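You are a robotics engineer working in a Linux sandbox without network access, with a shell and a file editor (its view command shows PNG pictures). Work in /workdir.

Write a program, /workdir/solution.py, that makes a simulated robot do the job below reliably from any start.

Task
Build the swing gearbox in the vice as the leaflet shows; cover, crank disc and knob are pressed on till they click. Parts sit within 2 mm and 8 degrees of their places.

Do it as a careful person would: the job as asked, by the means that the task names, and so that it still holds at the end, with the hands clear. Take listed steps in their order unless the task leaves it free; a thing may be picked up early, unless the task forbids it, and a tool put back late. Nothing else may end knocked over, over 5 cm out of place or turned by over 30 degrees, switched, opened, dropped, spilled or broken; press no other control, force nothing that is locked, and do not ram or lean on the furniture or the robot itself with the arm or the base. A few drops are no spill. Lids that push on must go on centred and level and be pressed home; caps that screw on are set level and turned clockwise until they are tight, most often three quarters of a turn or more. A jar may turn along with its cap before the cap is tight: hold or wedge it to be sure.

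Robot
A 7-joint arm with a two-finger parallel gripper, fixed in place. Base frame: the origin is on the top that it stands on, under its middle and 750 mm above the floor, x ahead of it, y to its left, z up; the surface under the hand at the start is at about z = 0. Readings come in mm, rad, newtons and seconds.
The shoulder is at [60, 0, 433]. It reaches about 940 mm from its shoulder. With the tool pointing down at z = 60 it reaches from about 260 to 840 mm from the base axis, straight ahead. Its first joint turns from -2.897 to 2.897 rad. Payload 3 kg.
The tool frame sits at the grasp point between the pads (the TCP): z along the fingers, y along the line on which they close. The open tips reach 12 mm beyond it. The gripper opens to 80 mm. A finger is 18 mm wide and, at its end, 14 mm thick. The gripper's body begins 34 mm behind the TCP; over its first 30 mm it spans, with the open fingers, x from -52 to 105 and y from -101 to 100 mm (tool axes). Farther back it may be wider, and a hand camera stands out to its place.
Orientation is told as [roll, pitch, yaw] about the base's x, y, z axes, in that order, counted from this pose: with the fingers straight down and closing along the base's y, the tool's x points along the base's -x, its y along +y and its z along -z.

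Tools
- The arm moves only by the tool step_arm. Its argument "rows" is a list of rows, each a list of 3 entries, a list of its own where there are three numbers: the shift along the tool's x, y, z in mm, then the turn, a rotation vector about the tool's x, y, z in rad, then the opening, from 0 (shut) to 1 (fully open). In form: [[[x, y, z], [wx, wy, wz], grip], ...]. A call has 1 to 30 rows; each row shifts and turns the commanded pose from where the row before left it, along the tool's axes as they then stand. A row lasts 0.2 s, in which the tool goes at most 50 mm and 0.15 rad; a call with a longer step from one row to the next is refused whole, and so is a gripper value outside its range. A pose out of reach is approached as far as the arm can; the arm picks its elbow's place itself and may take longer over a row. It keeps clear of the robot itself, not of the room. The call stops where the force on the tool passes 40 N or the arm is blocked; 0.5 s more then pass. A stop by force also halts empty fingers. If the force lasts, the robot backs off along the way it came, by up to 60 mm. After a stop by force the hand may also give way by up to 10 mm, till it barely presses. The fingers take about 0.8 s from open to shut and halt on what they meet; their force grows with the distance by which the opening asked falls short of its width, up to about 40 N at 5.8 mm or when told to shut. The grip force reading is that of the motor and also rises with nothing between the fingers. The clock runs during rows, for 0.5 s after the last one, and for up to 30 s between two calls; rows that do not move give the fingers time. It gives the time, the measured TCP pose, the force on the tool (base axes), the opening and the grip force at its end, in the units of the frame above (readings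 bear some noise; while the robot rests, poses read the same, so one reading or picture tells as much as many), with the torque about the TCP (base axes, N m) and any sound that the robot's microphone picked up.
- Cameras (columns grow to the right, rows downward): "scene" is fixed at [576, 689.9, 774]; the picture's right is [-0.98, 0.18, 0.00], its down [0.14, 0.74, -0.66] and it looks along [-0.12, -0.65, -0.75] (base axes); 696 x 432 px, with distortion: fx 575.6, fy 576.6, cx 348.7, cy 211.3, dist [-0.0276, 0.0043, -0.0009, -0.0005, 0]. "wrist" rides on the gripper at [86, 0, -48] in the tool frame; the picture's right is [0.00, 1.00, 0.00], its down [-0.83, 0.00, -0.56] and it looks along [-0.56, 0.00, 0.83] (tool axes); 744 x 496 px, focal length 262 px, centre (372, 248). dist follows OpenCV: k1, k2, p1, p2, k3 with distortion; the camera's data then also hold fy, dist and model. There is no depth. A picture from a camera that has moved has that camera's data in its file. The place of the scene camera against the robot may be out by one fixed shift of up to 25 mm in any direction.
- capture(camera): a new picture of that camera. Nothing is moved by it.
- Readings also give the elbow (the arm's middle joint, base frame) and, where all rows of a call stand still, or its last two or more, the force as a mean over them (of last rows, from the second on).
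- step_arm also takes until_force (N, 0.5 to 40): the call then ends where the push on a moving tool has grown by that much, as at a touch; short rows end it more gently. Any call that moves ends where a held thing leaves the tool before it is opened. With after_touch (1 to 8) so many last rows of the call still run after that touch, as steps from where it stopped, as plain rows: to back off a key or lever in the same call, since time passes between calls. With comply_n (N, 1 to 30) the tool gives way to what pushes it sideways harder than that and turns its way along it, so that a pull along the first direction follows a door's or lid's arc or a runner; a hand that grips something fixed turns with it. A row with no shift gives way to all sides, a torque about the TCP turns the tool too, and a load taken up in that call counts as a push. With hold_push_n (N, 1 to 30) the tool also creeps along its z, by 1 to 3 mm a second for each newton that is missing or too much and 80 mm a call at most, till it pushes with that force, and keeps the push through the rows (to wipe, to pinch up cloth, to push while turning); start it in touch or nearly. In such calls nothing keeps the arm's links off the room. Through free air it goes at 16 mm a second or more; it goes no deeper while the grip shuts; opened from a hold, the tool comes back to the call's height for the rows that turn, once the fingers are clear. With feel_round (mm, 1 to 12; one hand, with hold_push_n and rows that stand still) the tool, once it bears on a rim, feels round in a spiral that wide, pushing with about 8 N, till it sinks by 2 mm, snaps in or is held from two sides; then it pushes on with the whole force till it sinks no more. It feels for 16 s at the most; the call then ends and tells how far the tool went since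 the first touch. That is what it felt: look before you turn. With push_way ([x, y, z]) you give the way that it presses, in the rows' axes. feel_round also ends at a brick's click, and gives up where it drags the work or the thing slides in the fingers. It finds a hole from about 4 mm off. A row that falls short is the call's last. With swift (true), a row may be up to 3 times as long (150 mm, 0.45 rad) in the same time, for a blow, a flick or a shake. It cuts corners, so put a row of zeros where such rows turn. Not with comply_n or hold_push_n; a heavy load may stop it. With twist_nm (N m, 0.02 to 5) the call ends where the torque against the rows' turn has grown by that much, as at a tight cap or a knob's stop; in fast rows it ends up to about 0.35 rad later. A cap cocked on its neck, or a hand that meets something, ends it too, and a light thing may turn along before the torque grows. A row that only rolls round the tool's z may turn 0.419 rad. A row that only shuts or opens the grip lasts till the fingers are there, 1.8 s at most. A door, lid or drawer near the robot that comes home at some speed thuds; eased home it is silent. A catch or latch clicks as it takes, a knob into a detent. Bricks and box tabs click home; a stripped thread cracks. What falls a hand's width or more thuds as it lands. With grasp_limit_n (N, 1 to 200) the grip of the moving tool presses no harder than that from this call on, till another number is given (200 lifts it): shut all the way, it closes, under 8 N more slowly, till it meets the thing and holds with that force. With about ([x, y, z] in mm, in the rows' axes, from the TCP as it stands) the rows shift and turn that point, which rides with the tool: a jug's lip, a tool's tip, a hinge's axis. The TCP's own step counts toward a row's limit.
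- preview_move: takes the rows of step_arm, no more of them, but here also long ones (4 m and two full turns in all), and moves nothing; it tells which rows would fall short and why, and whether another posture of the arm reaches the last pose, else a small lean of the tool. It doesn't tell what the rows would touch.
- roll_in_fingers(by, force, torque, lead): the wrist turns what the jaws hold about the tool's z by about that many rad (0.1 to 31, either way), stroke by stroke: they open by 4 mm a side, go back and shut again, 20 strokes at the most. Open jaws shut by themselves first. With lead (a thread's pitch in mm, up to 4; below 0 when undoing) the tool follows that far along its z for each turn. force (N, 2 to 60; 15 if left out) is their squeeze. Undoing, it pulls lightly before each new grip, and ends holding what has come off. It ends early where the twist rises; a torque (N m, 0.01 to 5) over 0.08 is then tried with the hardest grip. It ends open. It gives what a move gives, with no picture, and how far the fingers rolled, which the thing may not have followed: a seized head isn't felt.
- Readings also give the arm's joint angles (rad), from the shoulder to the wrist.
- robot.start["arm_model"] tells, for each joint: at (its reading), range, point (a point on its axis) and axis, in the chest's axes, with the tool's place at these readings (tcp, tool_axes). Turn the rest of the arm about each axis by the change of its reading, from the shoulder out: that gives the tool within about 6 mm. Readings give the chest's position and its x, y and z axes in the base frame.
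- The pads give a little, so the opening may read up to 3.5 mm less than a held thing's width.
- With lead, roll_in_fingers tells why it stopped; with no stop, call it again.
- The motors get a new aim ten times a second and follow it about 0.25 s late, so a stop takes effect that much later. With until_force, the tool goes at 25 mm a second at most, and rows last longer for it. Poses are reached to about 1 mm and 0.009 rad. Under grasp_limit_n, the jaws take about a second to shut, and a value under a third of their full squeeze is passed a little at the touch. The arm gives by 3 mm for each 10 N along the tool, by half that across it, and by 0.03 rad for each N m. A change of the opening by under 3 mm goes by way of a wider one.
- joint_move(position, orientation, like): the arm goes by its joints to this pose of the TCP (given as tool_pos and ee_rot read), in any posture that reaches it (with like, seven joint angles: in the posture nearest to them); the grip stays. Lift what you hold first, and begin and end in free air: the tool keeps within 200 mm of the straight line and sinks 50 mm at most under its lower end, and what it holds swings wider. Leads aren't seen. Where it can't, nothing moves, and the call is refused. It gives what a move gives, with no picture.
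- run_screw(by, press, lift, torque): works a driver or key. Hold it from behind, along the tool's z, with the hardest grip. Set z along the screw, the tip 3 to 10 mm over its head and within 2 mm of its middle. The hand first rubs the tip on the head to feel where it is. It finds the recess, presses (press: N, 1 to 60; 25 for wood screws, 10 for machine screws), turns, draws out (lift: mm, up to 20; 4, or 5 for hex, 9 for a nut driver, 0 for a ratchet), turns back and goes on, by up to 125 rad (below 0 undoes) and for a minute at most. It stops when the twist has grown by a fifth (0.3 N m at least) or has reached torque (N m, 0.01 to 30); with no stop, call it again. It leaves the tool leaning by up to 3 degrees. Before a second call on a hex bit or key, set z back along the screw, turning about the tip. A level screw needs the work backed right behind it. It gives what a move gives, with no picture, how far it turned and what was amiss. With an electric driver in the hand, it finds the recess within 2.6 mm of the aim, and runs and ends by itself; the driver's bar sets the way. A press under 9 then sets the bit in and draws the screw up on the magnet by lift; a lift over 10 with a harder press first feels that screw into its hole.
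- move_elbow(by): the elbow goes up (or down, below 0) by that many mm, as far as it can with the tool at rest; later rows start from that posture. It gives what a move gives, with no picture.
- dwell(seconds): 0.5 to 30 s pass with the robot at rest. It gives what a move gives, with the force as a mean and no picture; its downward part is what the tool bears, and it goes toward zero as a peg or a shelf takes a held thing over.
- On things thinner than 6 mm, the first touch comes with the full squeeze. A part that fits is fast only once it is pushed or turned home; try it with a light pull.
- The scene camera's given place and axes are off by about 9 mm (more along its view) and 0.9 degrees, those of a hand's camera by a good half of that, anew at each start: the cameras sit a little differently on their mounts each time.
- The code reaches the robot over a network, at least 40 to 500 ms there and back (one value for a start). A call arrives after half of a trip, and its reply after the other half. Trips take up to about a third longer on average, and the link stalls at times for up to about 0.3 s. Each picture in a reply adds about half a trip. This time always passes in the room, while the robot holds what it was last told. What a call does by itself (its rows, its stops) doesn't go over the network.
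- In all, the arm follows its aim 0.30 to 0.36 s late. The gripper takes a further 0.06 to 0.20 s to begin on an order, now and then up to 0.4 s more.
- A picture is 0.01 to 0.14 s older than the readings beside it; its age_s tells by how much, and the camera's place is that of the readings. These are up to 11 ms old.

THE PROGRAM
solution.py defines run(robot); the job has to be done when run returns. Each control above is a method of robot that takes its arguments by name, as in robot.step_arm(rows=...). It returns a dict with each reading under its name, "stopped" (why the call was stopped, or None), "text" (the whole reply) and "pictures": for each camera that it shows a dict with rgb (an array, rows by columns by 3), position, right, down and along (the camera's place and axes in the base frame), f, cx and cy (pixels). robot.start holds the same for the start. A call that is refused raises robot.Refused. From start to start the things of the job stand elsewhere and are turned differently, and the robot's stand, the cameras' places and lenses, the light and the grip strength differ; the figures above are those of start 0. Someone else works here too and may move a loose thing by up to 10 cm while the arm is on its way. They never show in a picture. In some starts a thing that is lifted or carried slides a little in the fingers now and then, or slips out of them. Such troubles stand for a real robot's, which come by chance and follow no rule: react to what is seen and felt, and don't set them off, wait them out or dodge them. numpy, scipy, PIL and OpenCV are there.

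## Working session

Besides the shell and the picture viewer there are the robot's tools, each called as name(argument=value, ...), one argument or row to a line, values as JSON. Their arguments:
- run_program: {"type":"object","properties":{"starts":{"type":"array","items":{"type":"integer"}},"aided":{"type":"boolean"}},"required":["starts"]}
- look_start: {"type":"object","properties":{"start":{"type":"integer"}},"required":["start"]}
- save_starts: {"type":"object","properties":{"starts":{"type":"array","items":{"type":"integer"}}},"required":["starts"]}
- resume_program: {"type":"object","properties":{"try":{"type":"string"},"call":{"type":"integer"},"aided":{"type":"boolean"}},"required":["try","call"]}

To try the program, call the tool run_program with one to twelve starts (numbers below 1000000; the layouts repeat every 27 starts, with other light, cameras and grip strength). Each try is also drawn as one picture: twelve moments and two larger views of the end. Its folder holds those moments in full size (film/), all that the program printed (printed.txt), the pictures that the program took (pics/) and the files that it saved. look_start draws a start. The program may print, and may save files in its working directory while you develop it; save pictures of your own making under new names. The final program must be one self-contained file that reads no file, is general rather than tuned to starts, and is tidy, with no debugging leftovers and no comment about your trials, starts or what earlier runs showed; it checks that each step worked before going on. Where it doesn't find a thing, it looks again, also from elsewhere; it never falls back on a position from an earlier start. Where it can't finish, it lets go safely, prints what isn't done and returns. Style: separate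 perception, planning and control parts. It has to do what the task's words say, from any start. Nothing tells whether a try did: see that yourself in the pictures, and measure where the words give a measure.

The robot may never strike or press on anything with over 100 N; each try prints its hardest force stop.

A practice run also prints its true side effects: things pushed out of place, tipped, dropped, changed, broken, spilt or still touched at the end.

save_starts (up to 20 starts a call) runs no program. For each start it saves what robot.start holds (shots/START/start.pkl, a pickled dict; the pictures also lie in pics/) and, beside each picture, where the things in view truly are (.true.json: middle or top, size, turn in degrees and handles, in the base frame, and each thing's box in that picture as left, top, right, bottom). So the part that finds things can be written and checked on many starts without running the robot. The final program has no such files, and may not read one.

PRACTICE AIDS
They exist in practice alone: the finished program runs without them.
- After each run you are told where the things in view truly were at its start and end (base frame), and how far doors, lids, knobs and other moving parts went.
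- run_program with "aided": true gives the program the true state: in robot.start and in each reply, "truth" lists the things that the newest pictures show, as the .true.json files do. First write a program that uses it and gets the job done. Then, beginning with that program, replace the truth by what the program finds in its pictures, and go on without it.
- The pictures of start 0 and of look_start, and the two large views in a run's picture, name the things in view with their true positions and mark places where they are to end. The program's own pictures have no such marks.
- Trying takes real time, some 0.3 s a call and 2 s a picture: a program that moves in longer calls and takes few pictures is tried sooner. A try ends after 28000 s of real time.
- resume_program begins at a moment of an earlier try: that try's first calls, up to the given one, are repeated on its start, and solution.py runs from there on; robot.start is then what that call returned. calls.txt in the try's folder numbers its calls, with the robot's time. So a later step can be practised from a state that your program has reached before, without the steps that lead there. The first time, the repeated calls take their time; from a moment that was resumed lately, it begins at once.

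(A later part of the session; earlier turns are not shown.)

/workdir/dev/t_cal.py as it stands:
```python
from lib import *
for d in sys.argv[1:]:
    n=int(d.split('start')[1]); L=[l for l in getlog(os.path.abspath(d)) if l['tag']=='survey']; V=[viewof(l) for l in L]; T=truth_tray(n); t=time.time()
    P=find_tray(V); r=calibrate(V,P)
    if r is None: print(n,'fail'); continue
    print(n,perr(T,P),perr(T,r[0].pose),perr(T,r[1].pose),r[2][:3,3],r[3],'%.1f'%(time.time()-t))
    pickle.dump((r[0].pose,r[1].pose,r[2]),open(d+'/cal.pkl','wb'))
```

run_program(
  starts=[4,5,8,10,11,13,14,19,20,21,22,25],
  aided=true,
)

```text
start 4: the program ran to its end; ended at 75 s after 50 calls; force stops 0; side effects: none; picture: runs/017_start4/film.png
truly, at the start (base frame, mm): thrust washer middle [385.0, 160.0, 20.0], turned 0.0 degrees; crank gear middle [620.0, 335.0, 26.0], turned 33.0 degrees; clutch shaft middle [385.0, 220.0, 42.0], turned 0.0 degrees; worm wheel middle [325.0, 235.0, 20.0], turned 0.0 degrees; clutch spring middle [385.0, 275.0, 20.0], turned 0.0 degrees; gearbox cover middle [645.0, 255.0, 21.0], turned 0.0 degrees; crank disc middle [709.0, 305.0, 21.0], turned -68.0 degrees; pull knob middle [679.0, 100.0, 11.0], turned 131.0 degrees; gearbox housing middle [508.0, 215.0, 35.0], turned 0.0 degrees; gearbox tray middle [500.0, 215.0, 11.0], turned 0.0 degrees; gearbox leaflet middle [558.0, 502.0, 133.0], turned -8.0 degrees
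truly, at the end (base frame, mm): thrust washer middle [385.0, 160.0, 20.0], turned 0.0 degrees; clutch shaft middle [385.0, 220.0, 42.0], turned 0.0 degrees; worm wheel middle [325.0, 235.0, 20.0], turned 0.0 degrees; clutch spring middle [385.0, 275.0, 20.0], turned 0.0 degrees; pull knob middle [679.0, 100.0, 11.0], turned 131.0 degrees; gearbox housing middle [508.0, 215.0, 35.0], turned 0.0 degrees; gearbox tray middle [500.0, 215.0, 11.0], turned 0.0 degrees; blue work shorts middle [955.0, 290.0, 29.0], its own corners (two of the hem, then the upper outer ends) [[1001.0, 255.0, 2.0], [990.0, 352.0, 1.0], [996.0, 357.0, 35.0], [1042.0, 291.0, 1.0]], the middle of its top edge [944.0, 379.0, 55.0], 24% lying open; gearbox leaflet middle [558.0, 502.0, 133.0], turned -8.0 degrees

start 5: the program ran to its end; ended at 73 s after 43 calls; force stops 0; side effects: none; picture: runs/017_start5/film.png
truly, at the start (base frame, mm): thrust washer middle [583.0, 286.0, 20.0], turned -135.0 degrees; crank gear middle [445.0, 238.0, 21.0], turned -170.0 degrees; clutch shaft middle [626.0, 244.0, 42.0], turned -135.0 degrees; worm wheel middle [679.0, 276.0, 20.0], turned -135.0 degrees; clutch spring middle [665.0, 205.0, 20.0], turned -135.0 degrees; gearbox cover middle [467.0, 35.0, 21.0], turned -135.0 degrees; crank disc middle [667.0, 100.0, 6.0], turned 50.0 degrees; pull knob middle [533.0, 332.0, 11.0], turned -47.0 degrees; gearbox housing middle [535.0, 160.0, 35.0], turned -135.0 degrees; gearbox leaflet middle [723.0, -85.0, 133.0], turned -134.0 degrees; gearbox tray middle [541.0, 166.0, 11.0], turned -135.0 degrees; blue work shorts middle [272.0, -209.0, 29.0], its own corners (two of the hem, then the upper outer ends) [[216.0, -217.0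, 2.0], [291.0, -278.0, 1.0], [291.0, -285.0, 35.0], [211.0, -271.0, 1.0]], the middle of its top edge [343.0, -264.0, 55.0], 24% lying open
truly, at the end (base frame, mm): thrust washer middle [583.0, 286.0, 20.0], turned -135.0 degrees; crank gear middle [445.0, 238.0, 21.0], turned -170.0 degrees; clutch shaft middle [626.0, 244.0, 42.0], turned -135.0 degrees; worm wheel middle [679.0, 276.0, 20.0], turned -135.0 degrees; clutch spring middle [665.0, 205.0, 20.0], turned -135.0 degrees; gearbox cover middle [467.0, 35.0, 21.0], turned -135.0 degrees; crank disc middle [667.0, 100.0, 6.0], turned 50.0 degrees; pull knob middle [533.0, 332.0, 11.0], turned -47.0 degrees; gearbox housing middle [535.0, 160.0, 35.0], turned -135.0 degrees; gearbox tray middle [541.0, 166.0, 11.0], turned -135.0 degrees

start 8: the program ran to its end; ended at 63 s after 47 calls; force stops 0; side effects: none; picture: runs/017_start8/film.png
truly, at the start (base frame, mm): thrust washer middle [565.0, -210.0, 20.0], turned -180.0 degrees; crank gear middle [516.0, -393.0, 21.0], turned 81.0 degrees; clutch shaft middle [565.0, -270.0, 42.0], turned -180.0 degrees; worm wheel middle [625.0, -285.0, 20.0], turned -180.0 degrees; clutch spring middle [565.0, -325.0, 20.0], turned 180.0 degrees; gearbox cover middle [305.0, -305.0, 21.0], turned 180.0 degrees; crank disc middle [387.0, -182.0, 18.0], turned -96.0 degrees; pull knob middle [354.0, -252.0, 19.0], turned 100.0 degrees; gearbox housing middle [442.0, -265.0, 35.0], turned 180.0 degrees; gearbox tray middle [450.0, -265.0, 11.0], turned 180.0 degrees; gearbox leaflet middle [418.0, -549.0, 133.0], turned -174.0 degrees
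truly, at the end (base frame, mm): thrust washer middle [565.0, -210.0, 20.0], turned -180.0 degrees; crank gear middle [516.0, -393.0, 21.0], turned 81.0 degrees; clutch shaft middle [565.0, -270.0, 42.0], turned -180.0 degrees; worm wheel middle [625.0, -285.0, 20.0], turned -180.0 degrees; clutch spring middle [565.0, -325.0, 20.0], turned 180.0 degrees; gearbox cover middle [305.0, -305.0, 21.0], turned 180.0 degrees; crank disc middle [387.0, -182.0, 18.0], turned -96.0 degrees; pull knob middle [354.0, -252.0, 19.0], turned 100.0 degrees; gearbox housing middle [442.0, -265.0, 35.0], turned 180.0 degrees; gearbox tray middle [450.0, -265.0, 11.0], turned 180.0 degrees; gearbox leaflet middle [418.0, -549.0, 133.0], turned -174.0 degrees; blue work shorts middle [-5.0, -340.0, 29.0], its own corners (two of the hem, then the upper outer ends) [[-51.0, -306.0, 2.0], [-40.0, -402.0, 1.0], [-46.0, -408.0, 35.0], [-92.0, -341.0, 1.0]], the middle of its top edge [6.0, -429.0, 55.0], 24% lying open

start 10: the program ran to its end; ended at 78 s after 47 calls; force stops 0; side effects: none; picture: runs/017_start10/film.png
truly, at the start (base frame, mm): thrust washer middle [335.0, 210.0, 20.0], turned 0.0 degrees; crank gear middle [362.0, 150.0, 27.0], turned -123.0 degrees; clutch shaft middle [335.0, 270.0, 42.0], turned 0.0 degrees; worm wheel middle [275.0, 285.0, 20.0], turned 0.0 degrees; clutch spring middle [335.0, 325.0, 20.0], turned 0.0 degrees; gearbox cover middle [595.0, 305.0, 21.0], turned 0.0 degrees; crank disc middle [537.0, 387.0, 8.0], turned 0.0 degrees; pull knob middle [681.0, 285.0, 11.0], turned -90.0 degrees; gearbox housing middle [458.0, 265.0, 35.0], turned 0.0 degrees; gearbox tray middle [450.0, 265.0, 11.0], turned 0.0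 degrees; gearbox leaflet middle [522.0, 538.0, 133.0], turned -5.0 degrees
truly, at the end (base frame, mm): thrust washer middle [335.0, 210.0, 20.0], turned 0.0 degrees; crank gear middle [362.0, 150.0, 27.0], turned -123.0 degrees; clutch shaft middle [335.0, 270.0, 42.0], turned 0.0 degrees; worm wheel middle [275.0, 285.0, 20.0], turned 0.0 degrees; clutch spring middle [335.0, 325.0, 20.0], turned 0.0 degrees; gearbox cover middle [595.0, 305.0, 21.0], turned 0.0 degrees; crank disc middle [537.0, 387.0, 8.0], turned 0.0 degrees; pull knob middle [681.0, 285.0, 11.0], turned -90.0 degrees; blue work shorts middle [905.0, 340.0, 29.0], its own corners (two of the hem, then the upper outer ends) [[951.0, 306.0, 2.0], [940.0, 402.0, 1.0], [946.0, 408.0, 35.0], [992.0, 341.0, 1.0]], the middle of its top edge [894.0, 429.0, 55.0], 24% lying open; gearbox housing middle [458.0, 265.0, 35.0], turned 0.0 degrees; gearbox tray middle [450.0, 265.0, 11.0], turned 0.0 degrees; gearbox leaflet middle [522.0, 538.0, 133.0], turned -5.0 degrees

start 11: the program crashed; ended at 55 s after 36 calls; force stops 0; side effects: none; picture: runs/017_start11/film.png
truly, at the start (base frame, mm): thrust washer middle [583.0, 286.0, 20.0], turned -135.0 degrees; crank gear middle [651.0, 53.0, 21.0], turned -125.0 degrees; clutch shaft middle [626.0, 244.0, 42.0], turned -135.0 degrees; worm wheel middle [679.0, 276.0, 20.0], turned -135.0 degrees; clutch spring middle [665.0, 205.0, 20.0], turned -135.0 degrees; gearbox cover middle [467.0, 35.0, 21.0], turned -135.0 degrees; crank disc middle [430.0, 239.0, 6.0], turned 141.0 degrees; pull knob middle [369.0, 32.0, 24.0], turned 151.0 degrees; gearbox housing middle [535.0, 160.0, 35.0], turned -135.0 degrees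; gearbox tray middle [541.0, 166.0, 11.0], turned -135.0 degrees
truly, at the end (base frame, mm): thrust washer middle [583.0, 286.0, 20.0], turned -135.0 degrees; crank gear middle [651.0, 53.0, 21.0], turned -125.0 degrees; clutch shaft middle [626.0, 244.0, 42.0], turned -135.0 degrees; worm wheel middle [679.0, 276.0, 20.0], turned -135.0 degrees; clutch spring middle [665.0, 205.0, 20.0], turned -135.0 degrees; gearbox cover middle [467.0, 35.0, 21.0], turned -135.0 degrees; crank disc middle [430.0, 239.0, 6.0], turned 141.0 degrees; pull knob middle [369.0, 32.0, 24.0], turned 151.0 degrees; gearbox housing middle [535.0, 160.0, 35.0], turned -135.0 degrees; gearbox tray middle [541.0, 166.0, 11.0], turned -135.0 degrees; blue work shorts middle [272.0, -209.0, 29.0], its own corners (two of the hem, then the upper outer ends) [[216.0, -217.0, 2.0], [291.0, -278.0, 1.0], [291.0, -285.0, 35.0], [211.0, -271.0, 1.0]], the middle of its top edge [343.0, -264.0, 55.0], 24% lying open; gearbox leaflet middle [754.0, -66.0, 133.0], turned -134.0 degrees
Traceback (most recent call last):
  File "solution.py", line 822, in run
    arm.set_opening(w); go(shift(z=50)@p); arm.slide(p); arm.view('wrist'); arm.slide(shift(z=50)@p); arm.set_opening(80); break
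                        ~~^^^^^^^^^^^^^^^
  File "solution.py", line 809, in go
    for st in R.route(arm.joints,p,arm.opening,np.zeros((0,3)),scene): arm.jump(*st)
              ~~~~~~~^^^^^^^^^^^^^^^^^^^^^^^^^^^^^^^^^^^^^^^^^^^^^^^^
  File "solution.py", line 662, in route
    raise Setback('there is no free way for the arm')
<run_path>.Setback: there is no free way for the arm

start 13: the program ran to its end; ended at 68 s after 47 calls; force stops 0; side effects: none; picture: runs/017_start13/film.png
truly, at the start (base frame, mm): thrust washer middle [335.0, 210.0, 20.0], turned 0.0 degrees; crank gear middle [378.0, 198.0, 29.0], turned 1.0 degrees; clutch shaft middle [335.0, 270.0, 42.0], turned 0.0 degrees; worm wheel middle [275.0, 285.0, 20.0], turned 0.0 degrees; clutch spring middle [335.0, 325.0, 20.0], turned 0.0 degrees; gearbox cover middle [595.0, 305.0, 21.0], turned 0.0 degrees; crank disc middle [517.0, 352.0, 19.0], turned 144.0 degrees; pull knob middle [465.0, 189.0, 19.0], turned 32.0 degrees; gearbox housing middle [458.0, 265.0, 35.0], turned 0.0 degrees; gearbox tray middle [450.0, 265.0, 11.0], turned 0.0 degrees; gearbox leaflet middle [509.0, 555.0, 133.0], turned 2.0 degrees
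truly, at the end (base frame, mm): thrust washer middle [335.0, 210.0, 20.0], turned 0.0 degrees; crank gear middle [378.0, 198.0, 29.0], turned 1.0 degrees; clutch spring middle [335.0, 325.0, 20.0], turned 0.0 degrees; gearbox cover middle [595.0, 305.0, 21.0], turned 0.0 degrees; crank disc middle [517.0, 352.0, 19.0], turned 144.0 degrees; pull knob middle [465.0, 189.0, 19.0], turned 32.0 degrees; gearbox housing middle [458.0, 265.0, 35.0], turned 0.0 degrees; gearbox tray middle [450.0, 265.0, 11.0], turned 0.0 degrees; gearbox leaflet middle [509.0, 555.0, 133.0], turned 2.0 degrees

start 14: the program ran to its end; ended at 59 s after 47 calls; force stops 0; side effects: none; picture: runs/017_start14/film.png
truly, at the start (base frame, mm): thrust washer middle [335.0, 210.0, 20.0], turned 0.0 degrees; crank gear middle [486.0, 144.0, 21.0], turned -60.0 degrees; clutch shaft middle [335.0, 270.0, 42.0], turned 0.0 degrees; worm wheel middle [275.0, 285.0, 20.0], turned 0.0 degrees; clutch spring middle [335.0, 325.0, 20.0], turned 0.0 degrees; gearbox cover middle [595.0, 305.0, 21.0], turned 0.0 degrees; crank disc middle [556.0, 121.0, 8.0], turned 176.0 degrees; pull knob middle [437.0, 362.0, 24.0], turned -91.0 degrees; gearbox housing middle [458.0, 265.0, 35.0], turned 0.0 degrees
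truly, at the end (base frame, mm): thrust washer middle [335.0, 210.0, 20.0], turned 0.0 degrees; crank gear middle [486.0, 144.0, 21.0], turned -60.0 degrees; clutch shaft middle [335.0, 270.0, 42.0], turned 0.0 degrees; worm wheel middle [275.0, 285.0, 20.0], turned 0.0 degrees; clutch spring middle [335.0, 325.0, 20.0], turned 0.0 degrees; gearbox cover middle [595.0, 305.0, 21.0], turned 0.0 degrees; crank disc middle [556.0, 121.0, 8.0], turned 176.0 degrees; pull knob middle [437.0, 362.0, 24.0], turned -91.0 degrees; gearbox housing middle [458.0, 265.0, 35.0], turned 0.0 degrees; gearbox tray middle [450.0, 265.0, 11.0], turned 0.0 degrees; gearbox leaflet middle [559.0, 545.0, 133.0], turned -7.0 degrees

start 19: the program ran to its end; ended at 56 s after 41 calls; force stops 0; side effects: none; picture: runs/017_start19/film.png
truly, at the start (base frame, mm): thrust washer middle [335.0, 210.0, 20.0], turned 0.0 degrees; crank gear middle [443.0, 112.0, 21.0], turned -88.0 degrees; clutch shaft middle [335.0, 270.0, 42.0], turned 0.0 degrees; worm wheel middle [275.0, 285.0, 20.0], turned 0.0 degrees; clutch spring middle [335.0, 325.0, 20.0], turned 0.0 degrees; gearbox cover middle [595.0, 305.0, 21.0], turned 0.0 degrees; crank disc middle [690.0, 288.0, 8.0], turned 20.0 degrees; pull knob middle [419.0, 388.0, 11.0], turned -149.0 degrees
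truly, at the end (base frame, mm): thrust washer middle [335.0, 210.0, 20.0], turned 0.0 degrees; crank gear middle [443.0, 112.0, 21.0], turned -88.0 degrees; clutch shaft middle [335.0, 270.0, 42.0], turned 0.0 degrees; worm wheel middle [275.0, 285.0, 20.0], turned 0.0 degrees; clutch spring middle [335.0, 325.0, 20.0], turned 0.0 degrees; gearbox cover middle [595.0, 305.0, 21.0], turned 0.0 degrees; crank disc middle [690.0, 288.0, 8.0], turned 20.0 degrees; pull knob middle [419.0, 388.0, 11.0], turned -149.0 degrees; gearbox housing middle [458.0, 265.0, 35.0], turned 0.0 degrees; gearbox tray middle [450.0, 265.0, 11.0], turned 0.0 degrees; gearbox leaflet middle [432.0, 561.0, 133.0], turned 4.0 degrees; blue work shorts middle [905.0, 340.0, 29.0], its own corners (two of the hem, then the upper outer ends) [[951.0, 305.0, 2.0], [940.0, 402.0, 1.0], [946.0, 407.0, 35.0], [992.0, 341.0, 1.0]], the middle of its top edge [894.0, 429.0, 55.0], 24% lying open

start 20: the program ran to its end; ended at 72 s after 43 calls; force stops 0; side effects: none; picture: runs/017_start20/film.png
truly, at the start (base frame, mm): thrust washer middle [477.0, 180.0, 20.0], turned -135.0 degrees; crank gear middle [600.0, 1.0, 21.0], turned 144.0 degrees; clutch shaft middle [520.0, 138.0, 42.0], turned -135.0 degrees; worm wheel middle [573.0, 170.0, 20.0], turned -135.0 degrees; clutch spring middle [559.0, 99.0, 20.0], turned -135.0 degrees; gearbox cover middle [361.0, -71.0, 21.0], turned -135.0 degrees; crank disc middle [450.0, -26.0, 16.0], turned 177.0 degrees; pull knob middle [491.0, -4.0, 19.0], turned 17.0 degrees; gearbox housing middle [429.0, 54.0, 35.0], turned -135.0 degrees; gearbox tray middle [435.0, 60.0, 11.0], turned -135.0 degrees
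truly, at the end (base frame, mm): thrust washer middle [477.0, 180.0, 20.0], turned -135.0 degrees; crank gear middle [600.0, 1.0, 21.0], turned 144.0 degrees; clutch shaft middle [520.0, 138.0, 42.0], turned -135.0 degrees; worm wheel middle [573.0, 170.0, 20.0], turned -135.0 degrees; clutch spring middle [559.0, 99.0, 20.0], turned -135.0 degrees; gearbox cover middle [361.0, -71.0, 21.0], turned -135.0 degrees; crank disc middle [450.0, -26.0, 16.0], turned 177.0 degrees; pull knob middle [494.0, 21.0, 19.0], turned 16.0 degrees; gearbox housing middle [429.0, 54.0, 35.0], turned -135.0 degrees; gearbox tray middle [435.0, 60.0, 11.0], turned -135.0 degrees; gearbox leaflet middle [652.0, -156.0, 133.0], turned -133.0 degrees

start 21: the program ran to its end; ended at 65 s after 41 calls; force stops 0; side effects: none; picture: runs/017_start21/film.png
truly, at the start (base frame, mm): thrust washer middle [548.0, 251.0, 20.0], turned -135.0 degrees; crank gear middle [549.0, 37.0, 34.0], turned 9.0 degrees; clutch shaft middle [590.0, 208.0, 42.0], turned -135.0 degrees; worm wheel middle [644.0, 240.0, 20.0], turned -135.0 degrees; clutch spring middle [629.0, 170.0, 20.0], turned -135.0 degrees; gearbox cover middle [431.0, 0.0, 21.0], turned -135.0 degrees; crank disc middle [672.0, 83.0, 8.0], turned 158.0 degrees; pull knob middle [261.0, 56.0, 11.0], turned -173.0 degrees
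truly, at the end (base frame, mm): thrust washer middle [548.0, 251.0, 20.0], turned -135.0 degrees; crank gear middle [549.0, 37.0, 34.0], turned 9.0 degrees; clutch shaft middle [590.0, 208.0, 42.0], turned -135.0 degrees; worm wheel middle [644.0, 240.0, 20.0], turned -135.0 degrees; clutch spring middle [629.0, 170.0, 20.0], turned -135.0 degrees; gearbox cover middle [431.0, 0.0, 21.0], turned -135.0 degrees; crank disc middle [672.0, 83.0, 8.0], turned 158.0 degrees; pull knob middle [261.0, 56.0, 11.0], turned -173.0 degrees; gearbox housing middle [500.0, 125.0, 35.0], turned -135.0 degrees; gearbox tray middle [506.0, 131.0, 11.0], turned -135.0 degrees; blue work shorts middle [237.0, -244.0, 29.0], its own corners (two of the hem, then the upper outer ends) [[180.0, -252.0, 2.0], [256.0, -313.0, 1.0], [256.0, -321.0, 35.0], [176.0, -306.0, 1.0]], the middle of its top edge [308.0, -299.0, 55.0], 24% lying open; gearbox leaflet middle [674.0, -109.0, 133.0], turned -133.0 degrees

start 22: the program ran to its end; ended at 89 s after 47 calls; force stops 0; side effects: none; picture: runs/017_start22/film.png
truly, at the start (base frame, mm): thrust washer middle [385.0, -88.0, 20.0], turned -45.0 degrees; crank gear middle [490.0, 64.0, 21.0], turned 139.0 degrees; clutch shaft middle [428.0, -46.0, 42.0], turned -45.0 degrees; worm wheel middle [396.0, 7.0, 20.0], turned -45.0 degrees; clutch spring middle [467.0, -7.0, 20.0], turned -45.0 degrees; gearbox cover middle [636.0, -205.0, 21.0], turned -45.0 degrees; crank disc middle [513.0, -306.0, 8.0], turned 93.0 degrees; pull knob middle [571.0, -250.0, 19.0], turned 40.0 degrees; gearbox housing middle [511.0, -136.0, 35.0], turned -45.0 degrees; gearbox leaflet middle [615.0, 132.0, 133.0], turned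 -44.0 degrees; gearbox tray middle [506.0, -131.0, 11.0], turned -45.0 degrees
truly, at the end (base frame, mm): thrust washer middle [385.0, -88.0, 20.0], turned -45.0 degrees; crank gear middle [490.0, 64.0, 21.0], turned 139.0 degrees; clutch shaft middle [428.0, -46.0, 42.0], turned -45.0 degrees; worm wheel middle [396.0, 7.0, 20.0], turned -45.0 degrees; gearbox cover middle [636.0, -205.0, 21.0], turned -45.0 degrees; crank disc middle [513.0, -306.0, 8.0], turned 93.0 degrees; pull knob middle [623.0, -269.0, 19.0], turned 57.0 degrees; gearbox housing middle [511.0, -136.0, 35.0], turned -45.0 degrees; gearbox tray middle [506.0, -131.0, 11.0], turned -45.0 degrees; blue work shorts middle [881.0, -399.0, 29.0], its own corners (two of the hem, then the upper outer ends) [[889.0, -456.0, 2.0], [949.0, -380.0, 1.0], [957.0, -380.0, 35.0], [943.0, -460.0, 1.0]], the middle of its top edge [935.0, -329.0, 55.0], 24% lying open; gearbox leaflet middle [615.0, 132.0, 133.0], turned -44.0 degrees

start 25: the program ran to its end; ended at 63 s after 47 calls; force stops 0; side effects: none; picture: runs/017_start25/film.png
truly, at the start (base frame, mm): thrust washer middle [583.0, 286.0, 20.0], turned -135.0 degrees; crank gear middle [586.0, 419.0, 11.0], turned 35.0 degrees; clutch shaft middle [626.0, 244.0, 42.0], turned -135.0 degrees; worm wheel middle [679.0, 276.0, 20.0], turned -135.0 degrees; clutch spring middle [665.0, 205.0, 20.0], turned -135.0 degrees; gearbox cover middle [467.0, 35.0, 21.0], turned -135.0 degrees; crank disc middle [617.0, 109.0, 21.0], turned -22.0 degrees; pull knob middle [530.0, 236.0, 19.0], turned 67.0 degrees; gearbox housing middle [535.0, 160.0, 35.0], turned -135.0 degrees; gearbox tray middle [541.0, 166.0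, 11.0], turned -135.0 degrees
truly, at the end (base frame, mm): thrust washer middle [583.0, 286.0, 20.0], turned -135.0 degrees; crank gear middle [586.0, 419.0, 11.0], turned 35.0 degrees; clutch shaft middle [626.0, 244.0, 42.0], turned -135.0 degrees; worm wheel middle [679.0, 276.0, 20.0], turned -135.0 degrees; gearbox cover middle [467.0, 35.0, 21.0], turned -135.0 degrees; crank disc middle [617.0, 109.0, 21.0], turned -22.0 degrees; pull knob middle [530.0, 236.0, 19.0], turned 67.0 degrees; gearbox housing middle [535.0, 160.0, 35.0], turned -135.0 degrees; gearbox tray middle [541.0, 166.0, 11.0], turned -135.0 degrees; gearbox leaflet middle [717.0, -72.0, 133.0], turned -137.0 degrees
```

```bash
cd /workdir; python dev/t_cal.py runs/017_start*
```

```text
10 [-2. -1.  0.  0.] [-0.38  0.28  0.44  0.03] [-0.45  0.28  0.67 -0.  ] [-3.81 -3.94  5.51] [0.97 0.95 0.81] 1.2
11 [ 2.2   0.87  0.   -0.  ] [-0.43 -0.37  0.11  0.04] [-0.33 -0.32  0.25  0.02] [-1.76 -2.1  -2.42] [0.97 0.94 0.84] 1.2
13 [-2. -1.  0.  0.] [-0.53 -0.28  0.46 -0.  ] [-0.51 -0.13  0.47 -0.06] [-4.64 -0.23  7.25] [0.97 0.96 0.81] 1.4
14 [ 2. -1.  0.  0.] [-0.24 -0.44  0.09  0.06] [-0.37 -0.26  0.05  0.08] [-4.84 -1.51  2.78] [0.96 0.97 0.8 ] 1.2
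19 [ 2. -1.  0.  0.] [-0.56 -0.49 -0.5   0.01] [-0.4  -0.4  -0.16 -0.02] [-2.62 -6.37 -4.89] [0.99 0.92 0.78] 1.1
20 [-0.72  0.87  0.   -0.  ] [0.44 0.14 0.79 0.02] [0.17 0.23 1.28 0.01] [ 2.11  4.51 -5.83] [0.98 0.97 0.82] 1.1
21 [ 0.28  3.7   0.   -0.  ] [ 0.47 -0.18  0.45  0.06] [ 0.4  -0.15  0.79  0.08] [1.35 3.18 4.89] [0.96 0.97 0.78] 1.2
22 [ 2.55  0.87  0.   -0.  ] [-0.23  0.31  0.12  0.04] [-0.21  0.33  0.33 -0.01] [-2.38 -1.22  8.75] [0.99 0.96 0.81] 1.3
25 [-3.46  0.87  0.   -0.  ] [ 0.23 -0.32  0.01  0.08] [-0.02 -0.06  0.21  0.08] [ 1.87 -0.88 -0.23] [0.98 0.97 0.82] 1.3
4 [ 4.  1.  0. -1.] [-0.79  0.04 -0.14 -0.  ] [-0.46  0.13  0.18 -0.04] [-2.07 -3.58 -3.43] [0.98 0.94 0.78] 1.2
5 [ 2.2   0.87  0.   -0.  ] [-0.28 -0.28  0.4   0.01] [-0.19 -0.25  1.09  0.02] [-1.84 -0.96 -3.75] [1.   0.91 0.73] 1.2
8 [2. 3. 0. 0.] [ 0.41 -0.11  0.72  0.07] [ 0.37 -0.1   0.67  0.09] [ 1.37  0.54 -5.19] [0.9  0.95 0.75] 1.2
```

```bash
cd /workdir && ls && ls src dev runs && wc -l src/* && cat src/00_geometry.py src/10_models.py
```

```text
dev
pics
runs
shots
solution.py
src
start0
v
dev:
ba0.pkl
ba0.py
ba1.pkl
ba1.py
ba2.py
collect.py
crop.py
e1.py
fk.py
g.py
hand0.py
layouts.py
lib.py
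mont.py
ov.py
ov1.py
ov2.py
spy.py
t1.py
t_cal.py
t_col.py
t_tray.py
xlib.py

runs:
003_start25
004_start4
005_start16
006_start16
007_start11
007_start12
007_start16
007_start25
008_start0
009_start0
010_start0
011_start0
012_start0
013_start0
014_start0
015_start0
016_start1
016_start19
016_start2
016_start9
017_start10
017_start11
017_start13
017_start14
017_start19
017_start20
017_start21
017_start22
017_start25
017_start4
017_start5
017_start8

src:
00_geometry.py
10_models.py
20_views.py
30_motion.py
40_arm.py
  168 src/00_geometry.py
  148 src/10_models.py
  203 src/20_views.py
  189 src/30_motion.py
   73 src/40_arm.py
  781 total
"""Builds the swing gearbox in the vice, part by part, as the leaflet shows.

The file has six sections: geometry, models, perception, planning, control and the job.
Lengths are in mm and angles in degrees, except joint angles (rad).
A pose is a 4 x 4 matrix, in the robot's base frame unless said otherwise.
"""
import itertools
from dataclasses import dataclass, replace
from functools import cached_property

import cv2
import numpy as np
from numpy.linalg import inv, norm
from scipy.optimize import least_squares
from scipy.spatial.transform import Rotation


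class Setback(Exception):
    """A step did not work; the message says what was seen or felt."""


# ======================================================================================
# Geometry
# ======================================================================================

def shift(x=0.0, y=0.0, z=0.0):
    pose = np.eye(4)
    pose[:3, 3] = x, y, z
    return pose


def turn(x=0.0, y=0.0, z=0.0):
    """The pose that turns by this rotation vector."""
    pose = np.eye(4)
    pose[:3, :3] = cv2.Rodrigues(np.radians([x, y, z], dtype=float))[0]
    return pose


def carry(pose, points):
    return np.asarray(points) @ pose[:3, :3].T + pose[:3, 3]


def nudged(pose, frame, motion):
    """The pose after three shifts and three turns along and about the axes of a frame."""
    return frame @ shift(*motion[:3]) @ turn(*motion[3:]) @ inv(frame) @ pose


def rotation_between(first, second):
    """The rotation vector (rad) from one pose to another, in the axes of the first."""
    return Rotation.from_matrix(first[:3, :3].T @ second[:3, :3]).as_rotvec()


def tilt_of(pose):
    return np.degrees(np.arccos(np.clip(pose[2, 2], -1, 1)))


def yaw_of(pose):
    return np.degrees(np.arctan2(-pose[0, 1], pose[1, 1]))


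def wrapped(angle):
    return (angle + 180) % 360 - 180


@dataclass(frozen=True)
class Prism:
    """An upright prism with rounded corners; boxes and cylinders are special cases."""
    centre: tuple
    half: tuple
    corner: float
    colour: str
    foot_scale: float = 1.0

    @cached_property
    def rims(self):
        """Points round the bottom rim, those round the top rim, and the outward normals."""
        straight = np.array(self.half[:2]) - self.corner
        spacing = max(1.5, max(self.half[:2]) / 20)
        points, normals = [], []
        for quarter, signs in enumerate([(1, 1), (-1, 1), (-1, -1), (1, -1)]):
            start, end = straight * signs, straight * (-signs[1], signs[0])
            steps = max(5, round(self.corner)) if self.corner else 0
            for angle in np.pi / 2 * (quarter + np.arange(steps) / max(steps, 1)):
                normals.append(np.array([np.cos(angle), np.sin(angle)]))
                points.append(start + self.corner * normals[-1])
            angle = np.pi / 2 * (quarter + 1)
            for point in np.linspace(start, end, int(np.ceil(norm(end - start) / spacing)), False):
                normals.append(np.array([np.cos(angle), np.sin(angle)]))
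                points.append(point + self.corner * normals[-1])
        points, normals = (np.pad(rows, ((0, 0), (0, 1))) for rows in (points, normals))
        rise = np.array([0, 0, self.half[2]])
        return self.centre + points * self.foot_scale - rise, self.centre + points + rise, normals


def box(xs, ys, zs, colour, corner=0.0):
    spans = np.array([xs, ys, zs], float)
    return Prism(tuple(spans.mean(1)), tuple(np.ptp(spans, axis=1) / 2), corner, colour)


def cylinder(radius, zs, colour, at=(0, 0), foot_scale=1.0):
    half = (radius, radius, (zs[1] - zs[0]) / 2)
    return Prism((*at, (zs[0] + zs[1]) / 2), half, radius, colour, foot_scale)


def spot(radius, z, colour, at=(0, 0)):
    return cylinder(radius, (z, z), colour, at)


class Shape:
    """Solid prisms, and flat marks on them. Marks at z = 0 face down, the others up."""

    def __init__(self, solids, marks=(), outlined=True):
        self.solids, self.marks, self.outlined = list(solids), list(marks), outlined
        self.centres = np.array([solid.centre for solid in solids])
        self.halves = np.array([solid.half for solid in solids])
        self.corners = np.array([solid.corner for solid in solids])
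        self.low = (self.centres - self.halves).min(0)
        self.high = (self.centres + self.halves).max(0)
        self.middle = np.average(self.centres, axis=0, weights=self.halves.prod(1))
        self.points = np.vstack([rim for solid in solids for rim in solid.rims[:2]])
        self.radius = norm(self.points - self.middle, axis=1).max()

    def distance(self, points, limit):
        """The signed distance of each point from the solids, up to a limit."""
        result = np.full(points.shape[:-1], float(limit))
        near = ((points > self.low - limit) & (points < self.high + limit)).all(-1)
        excess = np.abs(points[near][:, None] - self.centres) - self.halves
        flat = self._beyond(excess[..., 0] + self.corners, excess[..., 1] + self.corners)
        result[near] = self._beyond(flat - self.corners, excess[..., 2]).min(1, initial=limit)
        return result

    @staticmethod
    def _beyond(a, b):
        return np.hypot(np.maximum(a, 0), np.maximum(b, 0)) + np.minimum(np.maximum(a, b), 0)


@dataclass(frozen=True, eq=False)
class Body:
    """A shape at a pose."""
    shape: Shape
    pose: np.ndarray

    @property
    def middle(self):
        return carry(self.pose, self.shape.middle)

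    @property
    def points(self):
        return carry(self.pose, self.shape.points)

    def at(self, pose):
        return Body(self.shape, pose)


def distance_to(bodies, points, limit):
    """The signed distance of each point from the nearest body, up to a limit."""
    return np.min([body.shape.distance(carry(inv(body.pose), points), limit)
                   for body in bodies], axis=0)


def in_sight(points, eye, bodies):
    """Tells for each point whether the line from it to the eye passes all bodies."""
    rays = eye - points
    lengths = norm(rays, axis=1, keepdims=True)
    steps = np.minimum(np.r_[0.5, 1, 2:120:2.5], lengths) / lengths
    return distance_to(bodies, points[:, None] + steps[..., None] * rays[:, None], 0).min(1) > -0.2


# ======================================================================================
# Models: the sizes of the workplace, the parts and the hand
# ======================================================================================

def walls(outer, inner, zs, colour):
    """Four boxes that fill the space between two rectangles of these half sizes."""
    return [side for s in (1, -1) for side in (
        box((s * inner[0], s * outer[0]), (-inner[1], inner[1]), zs, colour),
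        box((-inner[0], inner[0]), (s * inner[1], s * outer[1]), zs, colour))]


def peg(at, radius, height, pin_radius, pin_top):
    return [cylinder(radius, (8, height), 'wood', at),
            cylinder(pin_radius, (height, pin_top), 'wood', at)]


# The tray's frame lies on the table under its middle: x towards the vice's handle, y towards
# the leaflet. The vice has a frame of its own, which nearly matches the tray's.
TRAY_FLOOR = 8.0
TRAY_INSIDE = (214, 94)
TRAY = Shape(
    [box((-220, 220), (-100, 100), (0, TRAY_FLOOR - 0.1), 'wood'),
     box((-214, 214), (-94, 94), (4, TRAY_FLOOR), 'green'),
     *walls((220, 100), TRAY_INSIDE, (4, 13), 'wood'),
     *peg((-115, -55), 5, 18, 2, 21), *peg((-115, 5), 7, 14, 2, 21),
     *peg((-115, 60), 6, 14, 3, 20), *peg((-175, 20), 7, 16, 2.5, 22),
     *peg((-175, -48), 10, 14, 2.5, 22), *peg((120, -50), 7, 14, 3.5, 19),
     *peg((175, -50), 6, 14, 2.5, 20),
     box((119, 129), (22, 58), (8, 16), 'wood'), box((161, 171), (22, 58), (8, 16), 'wood')],
    [box((-214, 214), (-94, 94), (12.7, 12.7), None)], outlined=False)
VICE = Shape(
    [box((-60, 60), (-36, 36), (8, 28), 'blue'),
     box((36, 52), (-30, 30), (28, 42), 'blue'), box((-52, -36), (-30, 30), (28, 42), 'blue'),
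     box((52, 66), (-4, 4), (31, 39), 'steel'), box((66, 76), (-9, 9), (26, 44), 'steel'),
     box((-31, 7), (25, 40), (37, 55), 'grey'), box((-36, 36), (-25, 25), (28, 32), 'grey', 7),
     *walls((36, 25), (33, 22), (32, 62), 'grey'),
     cylinder(2.5, (32, 44), 'grey', (11, 0)), cylinder(2, (32, 39.5), 'grey', (-13, 0))],
    [box((-36.1, 36.1), (-25.1, 25.1), (61.7, 61.7), None, 8),
     box((-33, 33), (-22, 22), (61.7, 61.7), None, 5)], outlined=False)
ROOM = Shape([box((-900, 900), (-900, 440), (-100, 0), None),        # table
              box((-900, 900), (440, 600), (0, 1200), None),         # wall
              box((-900, 900), (70, 440), (612, 1200), None)])       # shelves
STAND = Shape([box((-220, 175), (-150, 250), (0, 140), 'black')])
LEAFLET = Shape([box((-210, 210), (0, 300), (-30, 0), 'paper')])
LEAFLET_SLOPE = 62


@dataclass(frozen=True)
class Grip:
    """A stretch of a part's axis where the fingers can take it, and its width there."""
    low: float
    high: float
    width: float


@dataclass(frozen=True, eq=False)
class Part:
    """A part. Its frame is at the middle of its foot, with z along its bore."""
    name: str
    shape: Shape
    rack: tuple            # its place on the tray's pegs
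    seat: tuple            # its place in the finished gearbox, in the vice's frame
    entry: float           # height in the vice's frame at which it meets its pin or shaft
    grips: tuple           # the first is the one for fitting it
    tips: float            # height of the fingertips over its foot for fitting it
    let_go: float = None   # height at which it is left to slide home, if the hand can't follow
    clicks: bool = False
    keyed: bool = False    # its turn about z matters
    reversible: bool = False
    lean: float = 0.0      # lean of the hand that keeps a finger off the housing's wall
    squeeze: float = 40.0


WASHER = Part(
    'thrust washer',
    Shape([cylinder(7.9, (0, 3), 'brass')], [spot(3, 0, None), spot(3, 3, None)]),
    rack=(-115, -55, 18), seat=(11, 0, 32), entry=44, grips=(Grip(0, 3, 16),), tips=-0.5,
    let_go=41, reversible=True, lean=6)
GEAR = Part(
    'crank gear',
    Shape([cylinder(18.3, (0, 6), 'cream'), cylinder(6, (6, 27), 'cream'),
           cylinder(4, (27, 41), 'steel')], [spot(2.9, 0, 'hole')]),
    rack=(-175, -48, 14), seat=(11, 0, 35), entry=44,
    grips=(Grip(27, 41, 8), Grip(6, 27, 12)), tips=28.5)
SHAFT = Part(
    'clutch shaft',
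    Shape([cylinder(5.5, (0, 10), 'black'), cylinder(3, (10, 56), 'steel')]),
    rack=(-115, 5, 14), seat=(-13, 0, 32), entry=41, grips=(Grip(30, 56, 6),), tips=40)
WHEEL = Part(
    'worm wheel',
    Shape([cylinder(15, (0, 8), 'red')], [spot(3.2, 0, None), spot(3.2, 8, None)]),
    rack=(-175, 20, 16), seat=(-13, 0, 42), entry=88, grips=(Grip(0, 8, 29),), tips=1,
    let_go=63.5, reversible=True)
SPRING = Part(
    'clutch spring',
    Shape([cylinder(5.5, (0, 11), 'wire')]),
    rack=(-115, 60, 14), seat=(-13, 0, 50), entry=88, grips=(Grip(0, 11, 11),), tips=3,
    let_go=61.5, reversible=True, squeeze=20)
COVER = Part(
    'gearbox cover',
    Shape([box((-36, 36), (-25, 25), (0, 5), 'grey', 8),
           box((-20, 20), (22, 25), (5, 9), 'grey'), box((-20, 20), (-25, -22), (5, 9), 'grey')],
          [spot(3.7, 5, None, (-13, 0)), spot(4.9, 5, None, (11, 0)),
           spot(3, 5, 'yellow', (-27, 0))]),
    rack=(145, 40, 16), seat=(0, 0, 62), entry=88, grips=(Grip(0, 9, 50),), tips=1,
    clicks=True, keyed=True)
DISC = Part(
    'crank disc',
    Shape([cylinder(11, (0, 11), 'black'), cylinder(2, (11, 16), 'steel', (7.5, 0))],
          [spot(4.3, 0, None)]),
    rack=(120, -50, 14), seat=(11, 0, 68), entry=76, grips=(Grip(0, 11, 22),), tips=4.5,
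    clicks=True, keyed=True)
KNOB = Part(
    'pull knob',
    Shape([cylinder(7, (0, 9), 'white'), cylinder(8.5, (9, 17), 'white', foot_scale=0.8),
           cylinder(8.5, (17, 21), 'white')], [spot(3.4, 0, 'hole')]),
    rack=(175, -50, 14), seat=(-13, 0, 79), entry=88, grips=(Grip(9, 21, 17),), tips=8,
    clicks=True)
PARTS = (WASHER, GEAR, SHAFT, WHEEL, SPRING, COVER, DISC, KNOB)     # in the leaflet's order

# The hand, in the tool's frame, as stacks of cross-sections: (z, x from, x to, y from, y to).
# A finger's y counts from its pad.
FULL_OPENING = 80.0
TIP = 12.3
FINGER = ((TIP, -5.5, 5.5, 0, 14.2), (11.1, -7.9, 7.9, 0, 14.2), (8.5, -9, 9, 0, 14.3),
          (-5.4, -9, 9, 0, 14.8), (-5.5, -9, 9, 7, 14.8), (-22, -10, 10, 14, 25),
          (-36, -10.5, 10.5, 0, 27))
HAND = (((-34, -19, 19, -101, 101), (-120, -28, 28, -104, 104), (-155, -34, 34, -108, 108)),
        ((-59, -53, -28, -50, 50), (-100, -53, -28, -50, 50)),
        ((-62, 98, 104, -16, 16), (-77, 75, 111, -16, 16), (-86, 70, 116, -16, 16),
         (-102, 30, 95, -16, 16)))
FINGERS_DOWN = turn(y=180)


def hand_sections(opening):
    """The corners of the cross-sections of both fingers, then those of the rest of the hand."""
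    def corners(stack):
        return np.array([[(x0, y0, z), (x1, y0, z), (x1, y1, z), (x0, y1, z)]
                         for z, x0, x1, y0, y1 in stack], float)
    finger = corners(FINGER) + (0, opening / 2, 0)
    return [finger, finger * (1, -1, 1)] + [corners(stack) for stack in HAND]


def tool_turn(yaw, pitch=0.0):
    """A tool's turn. Yaw is where its camera faces; pitch swings the fingers that way."""
    return turn(z=yaw) @ turn(y=-pitch) @ FINGERS_DOWN
```

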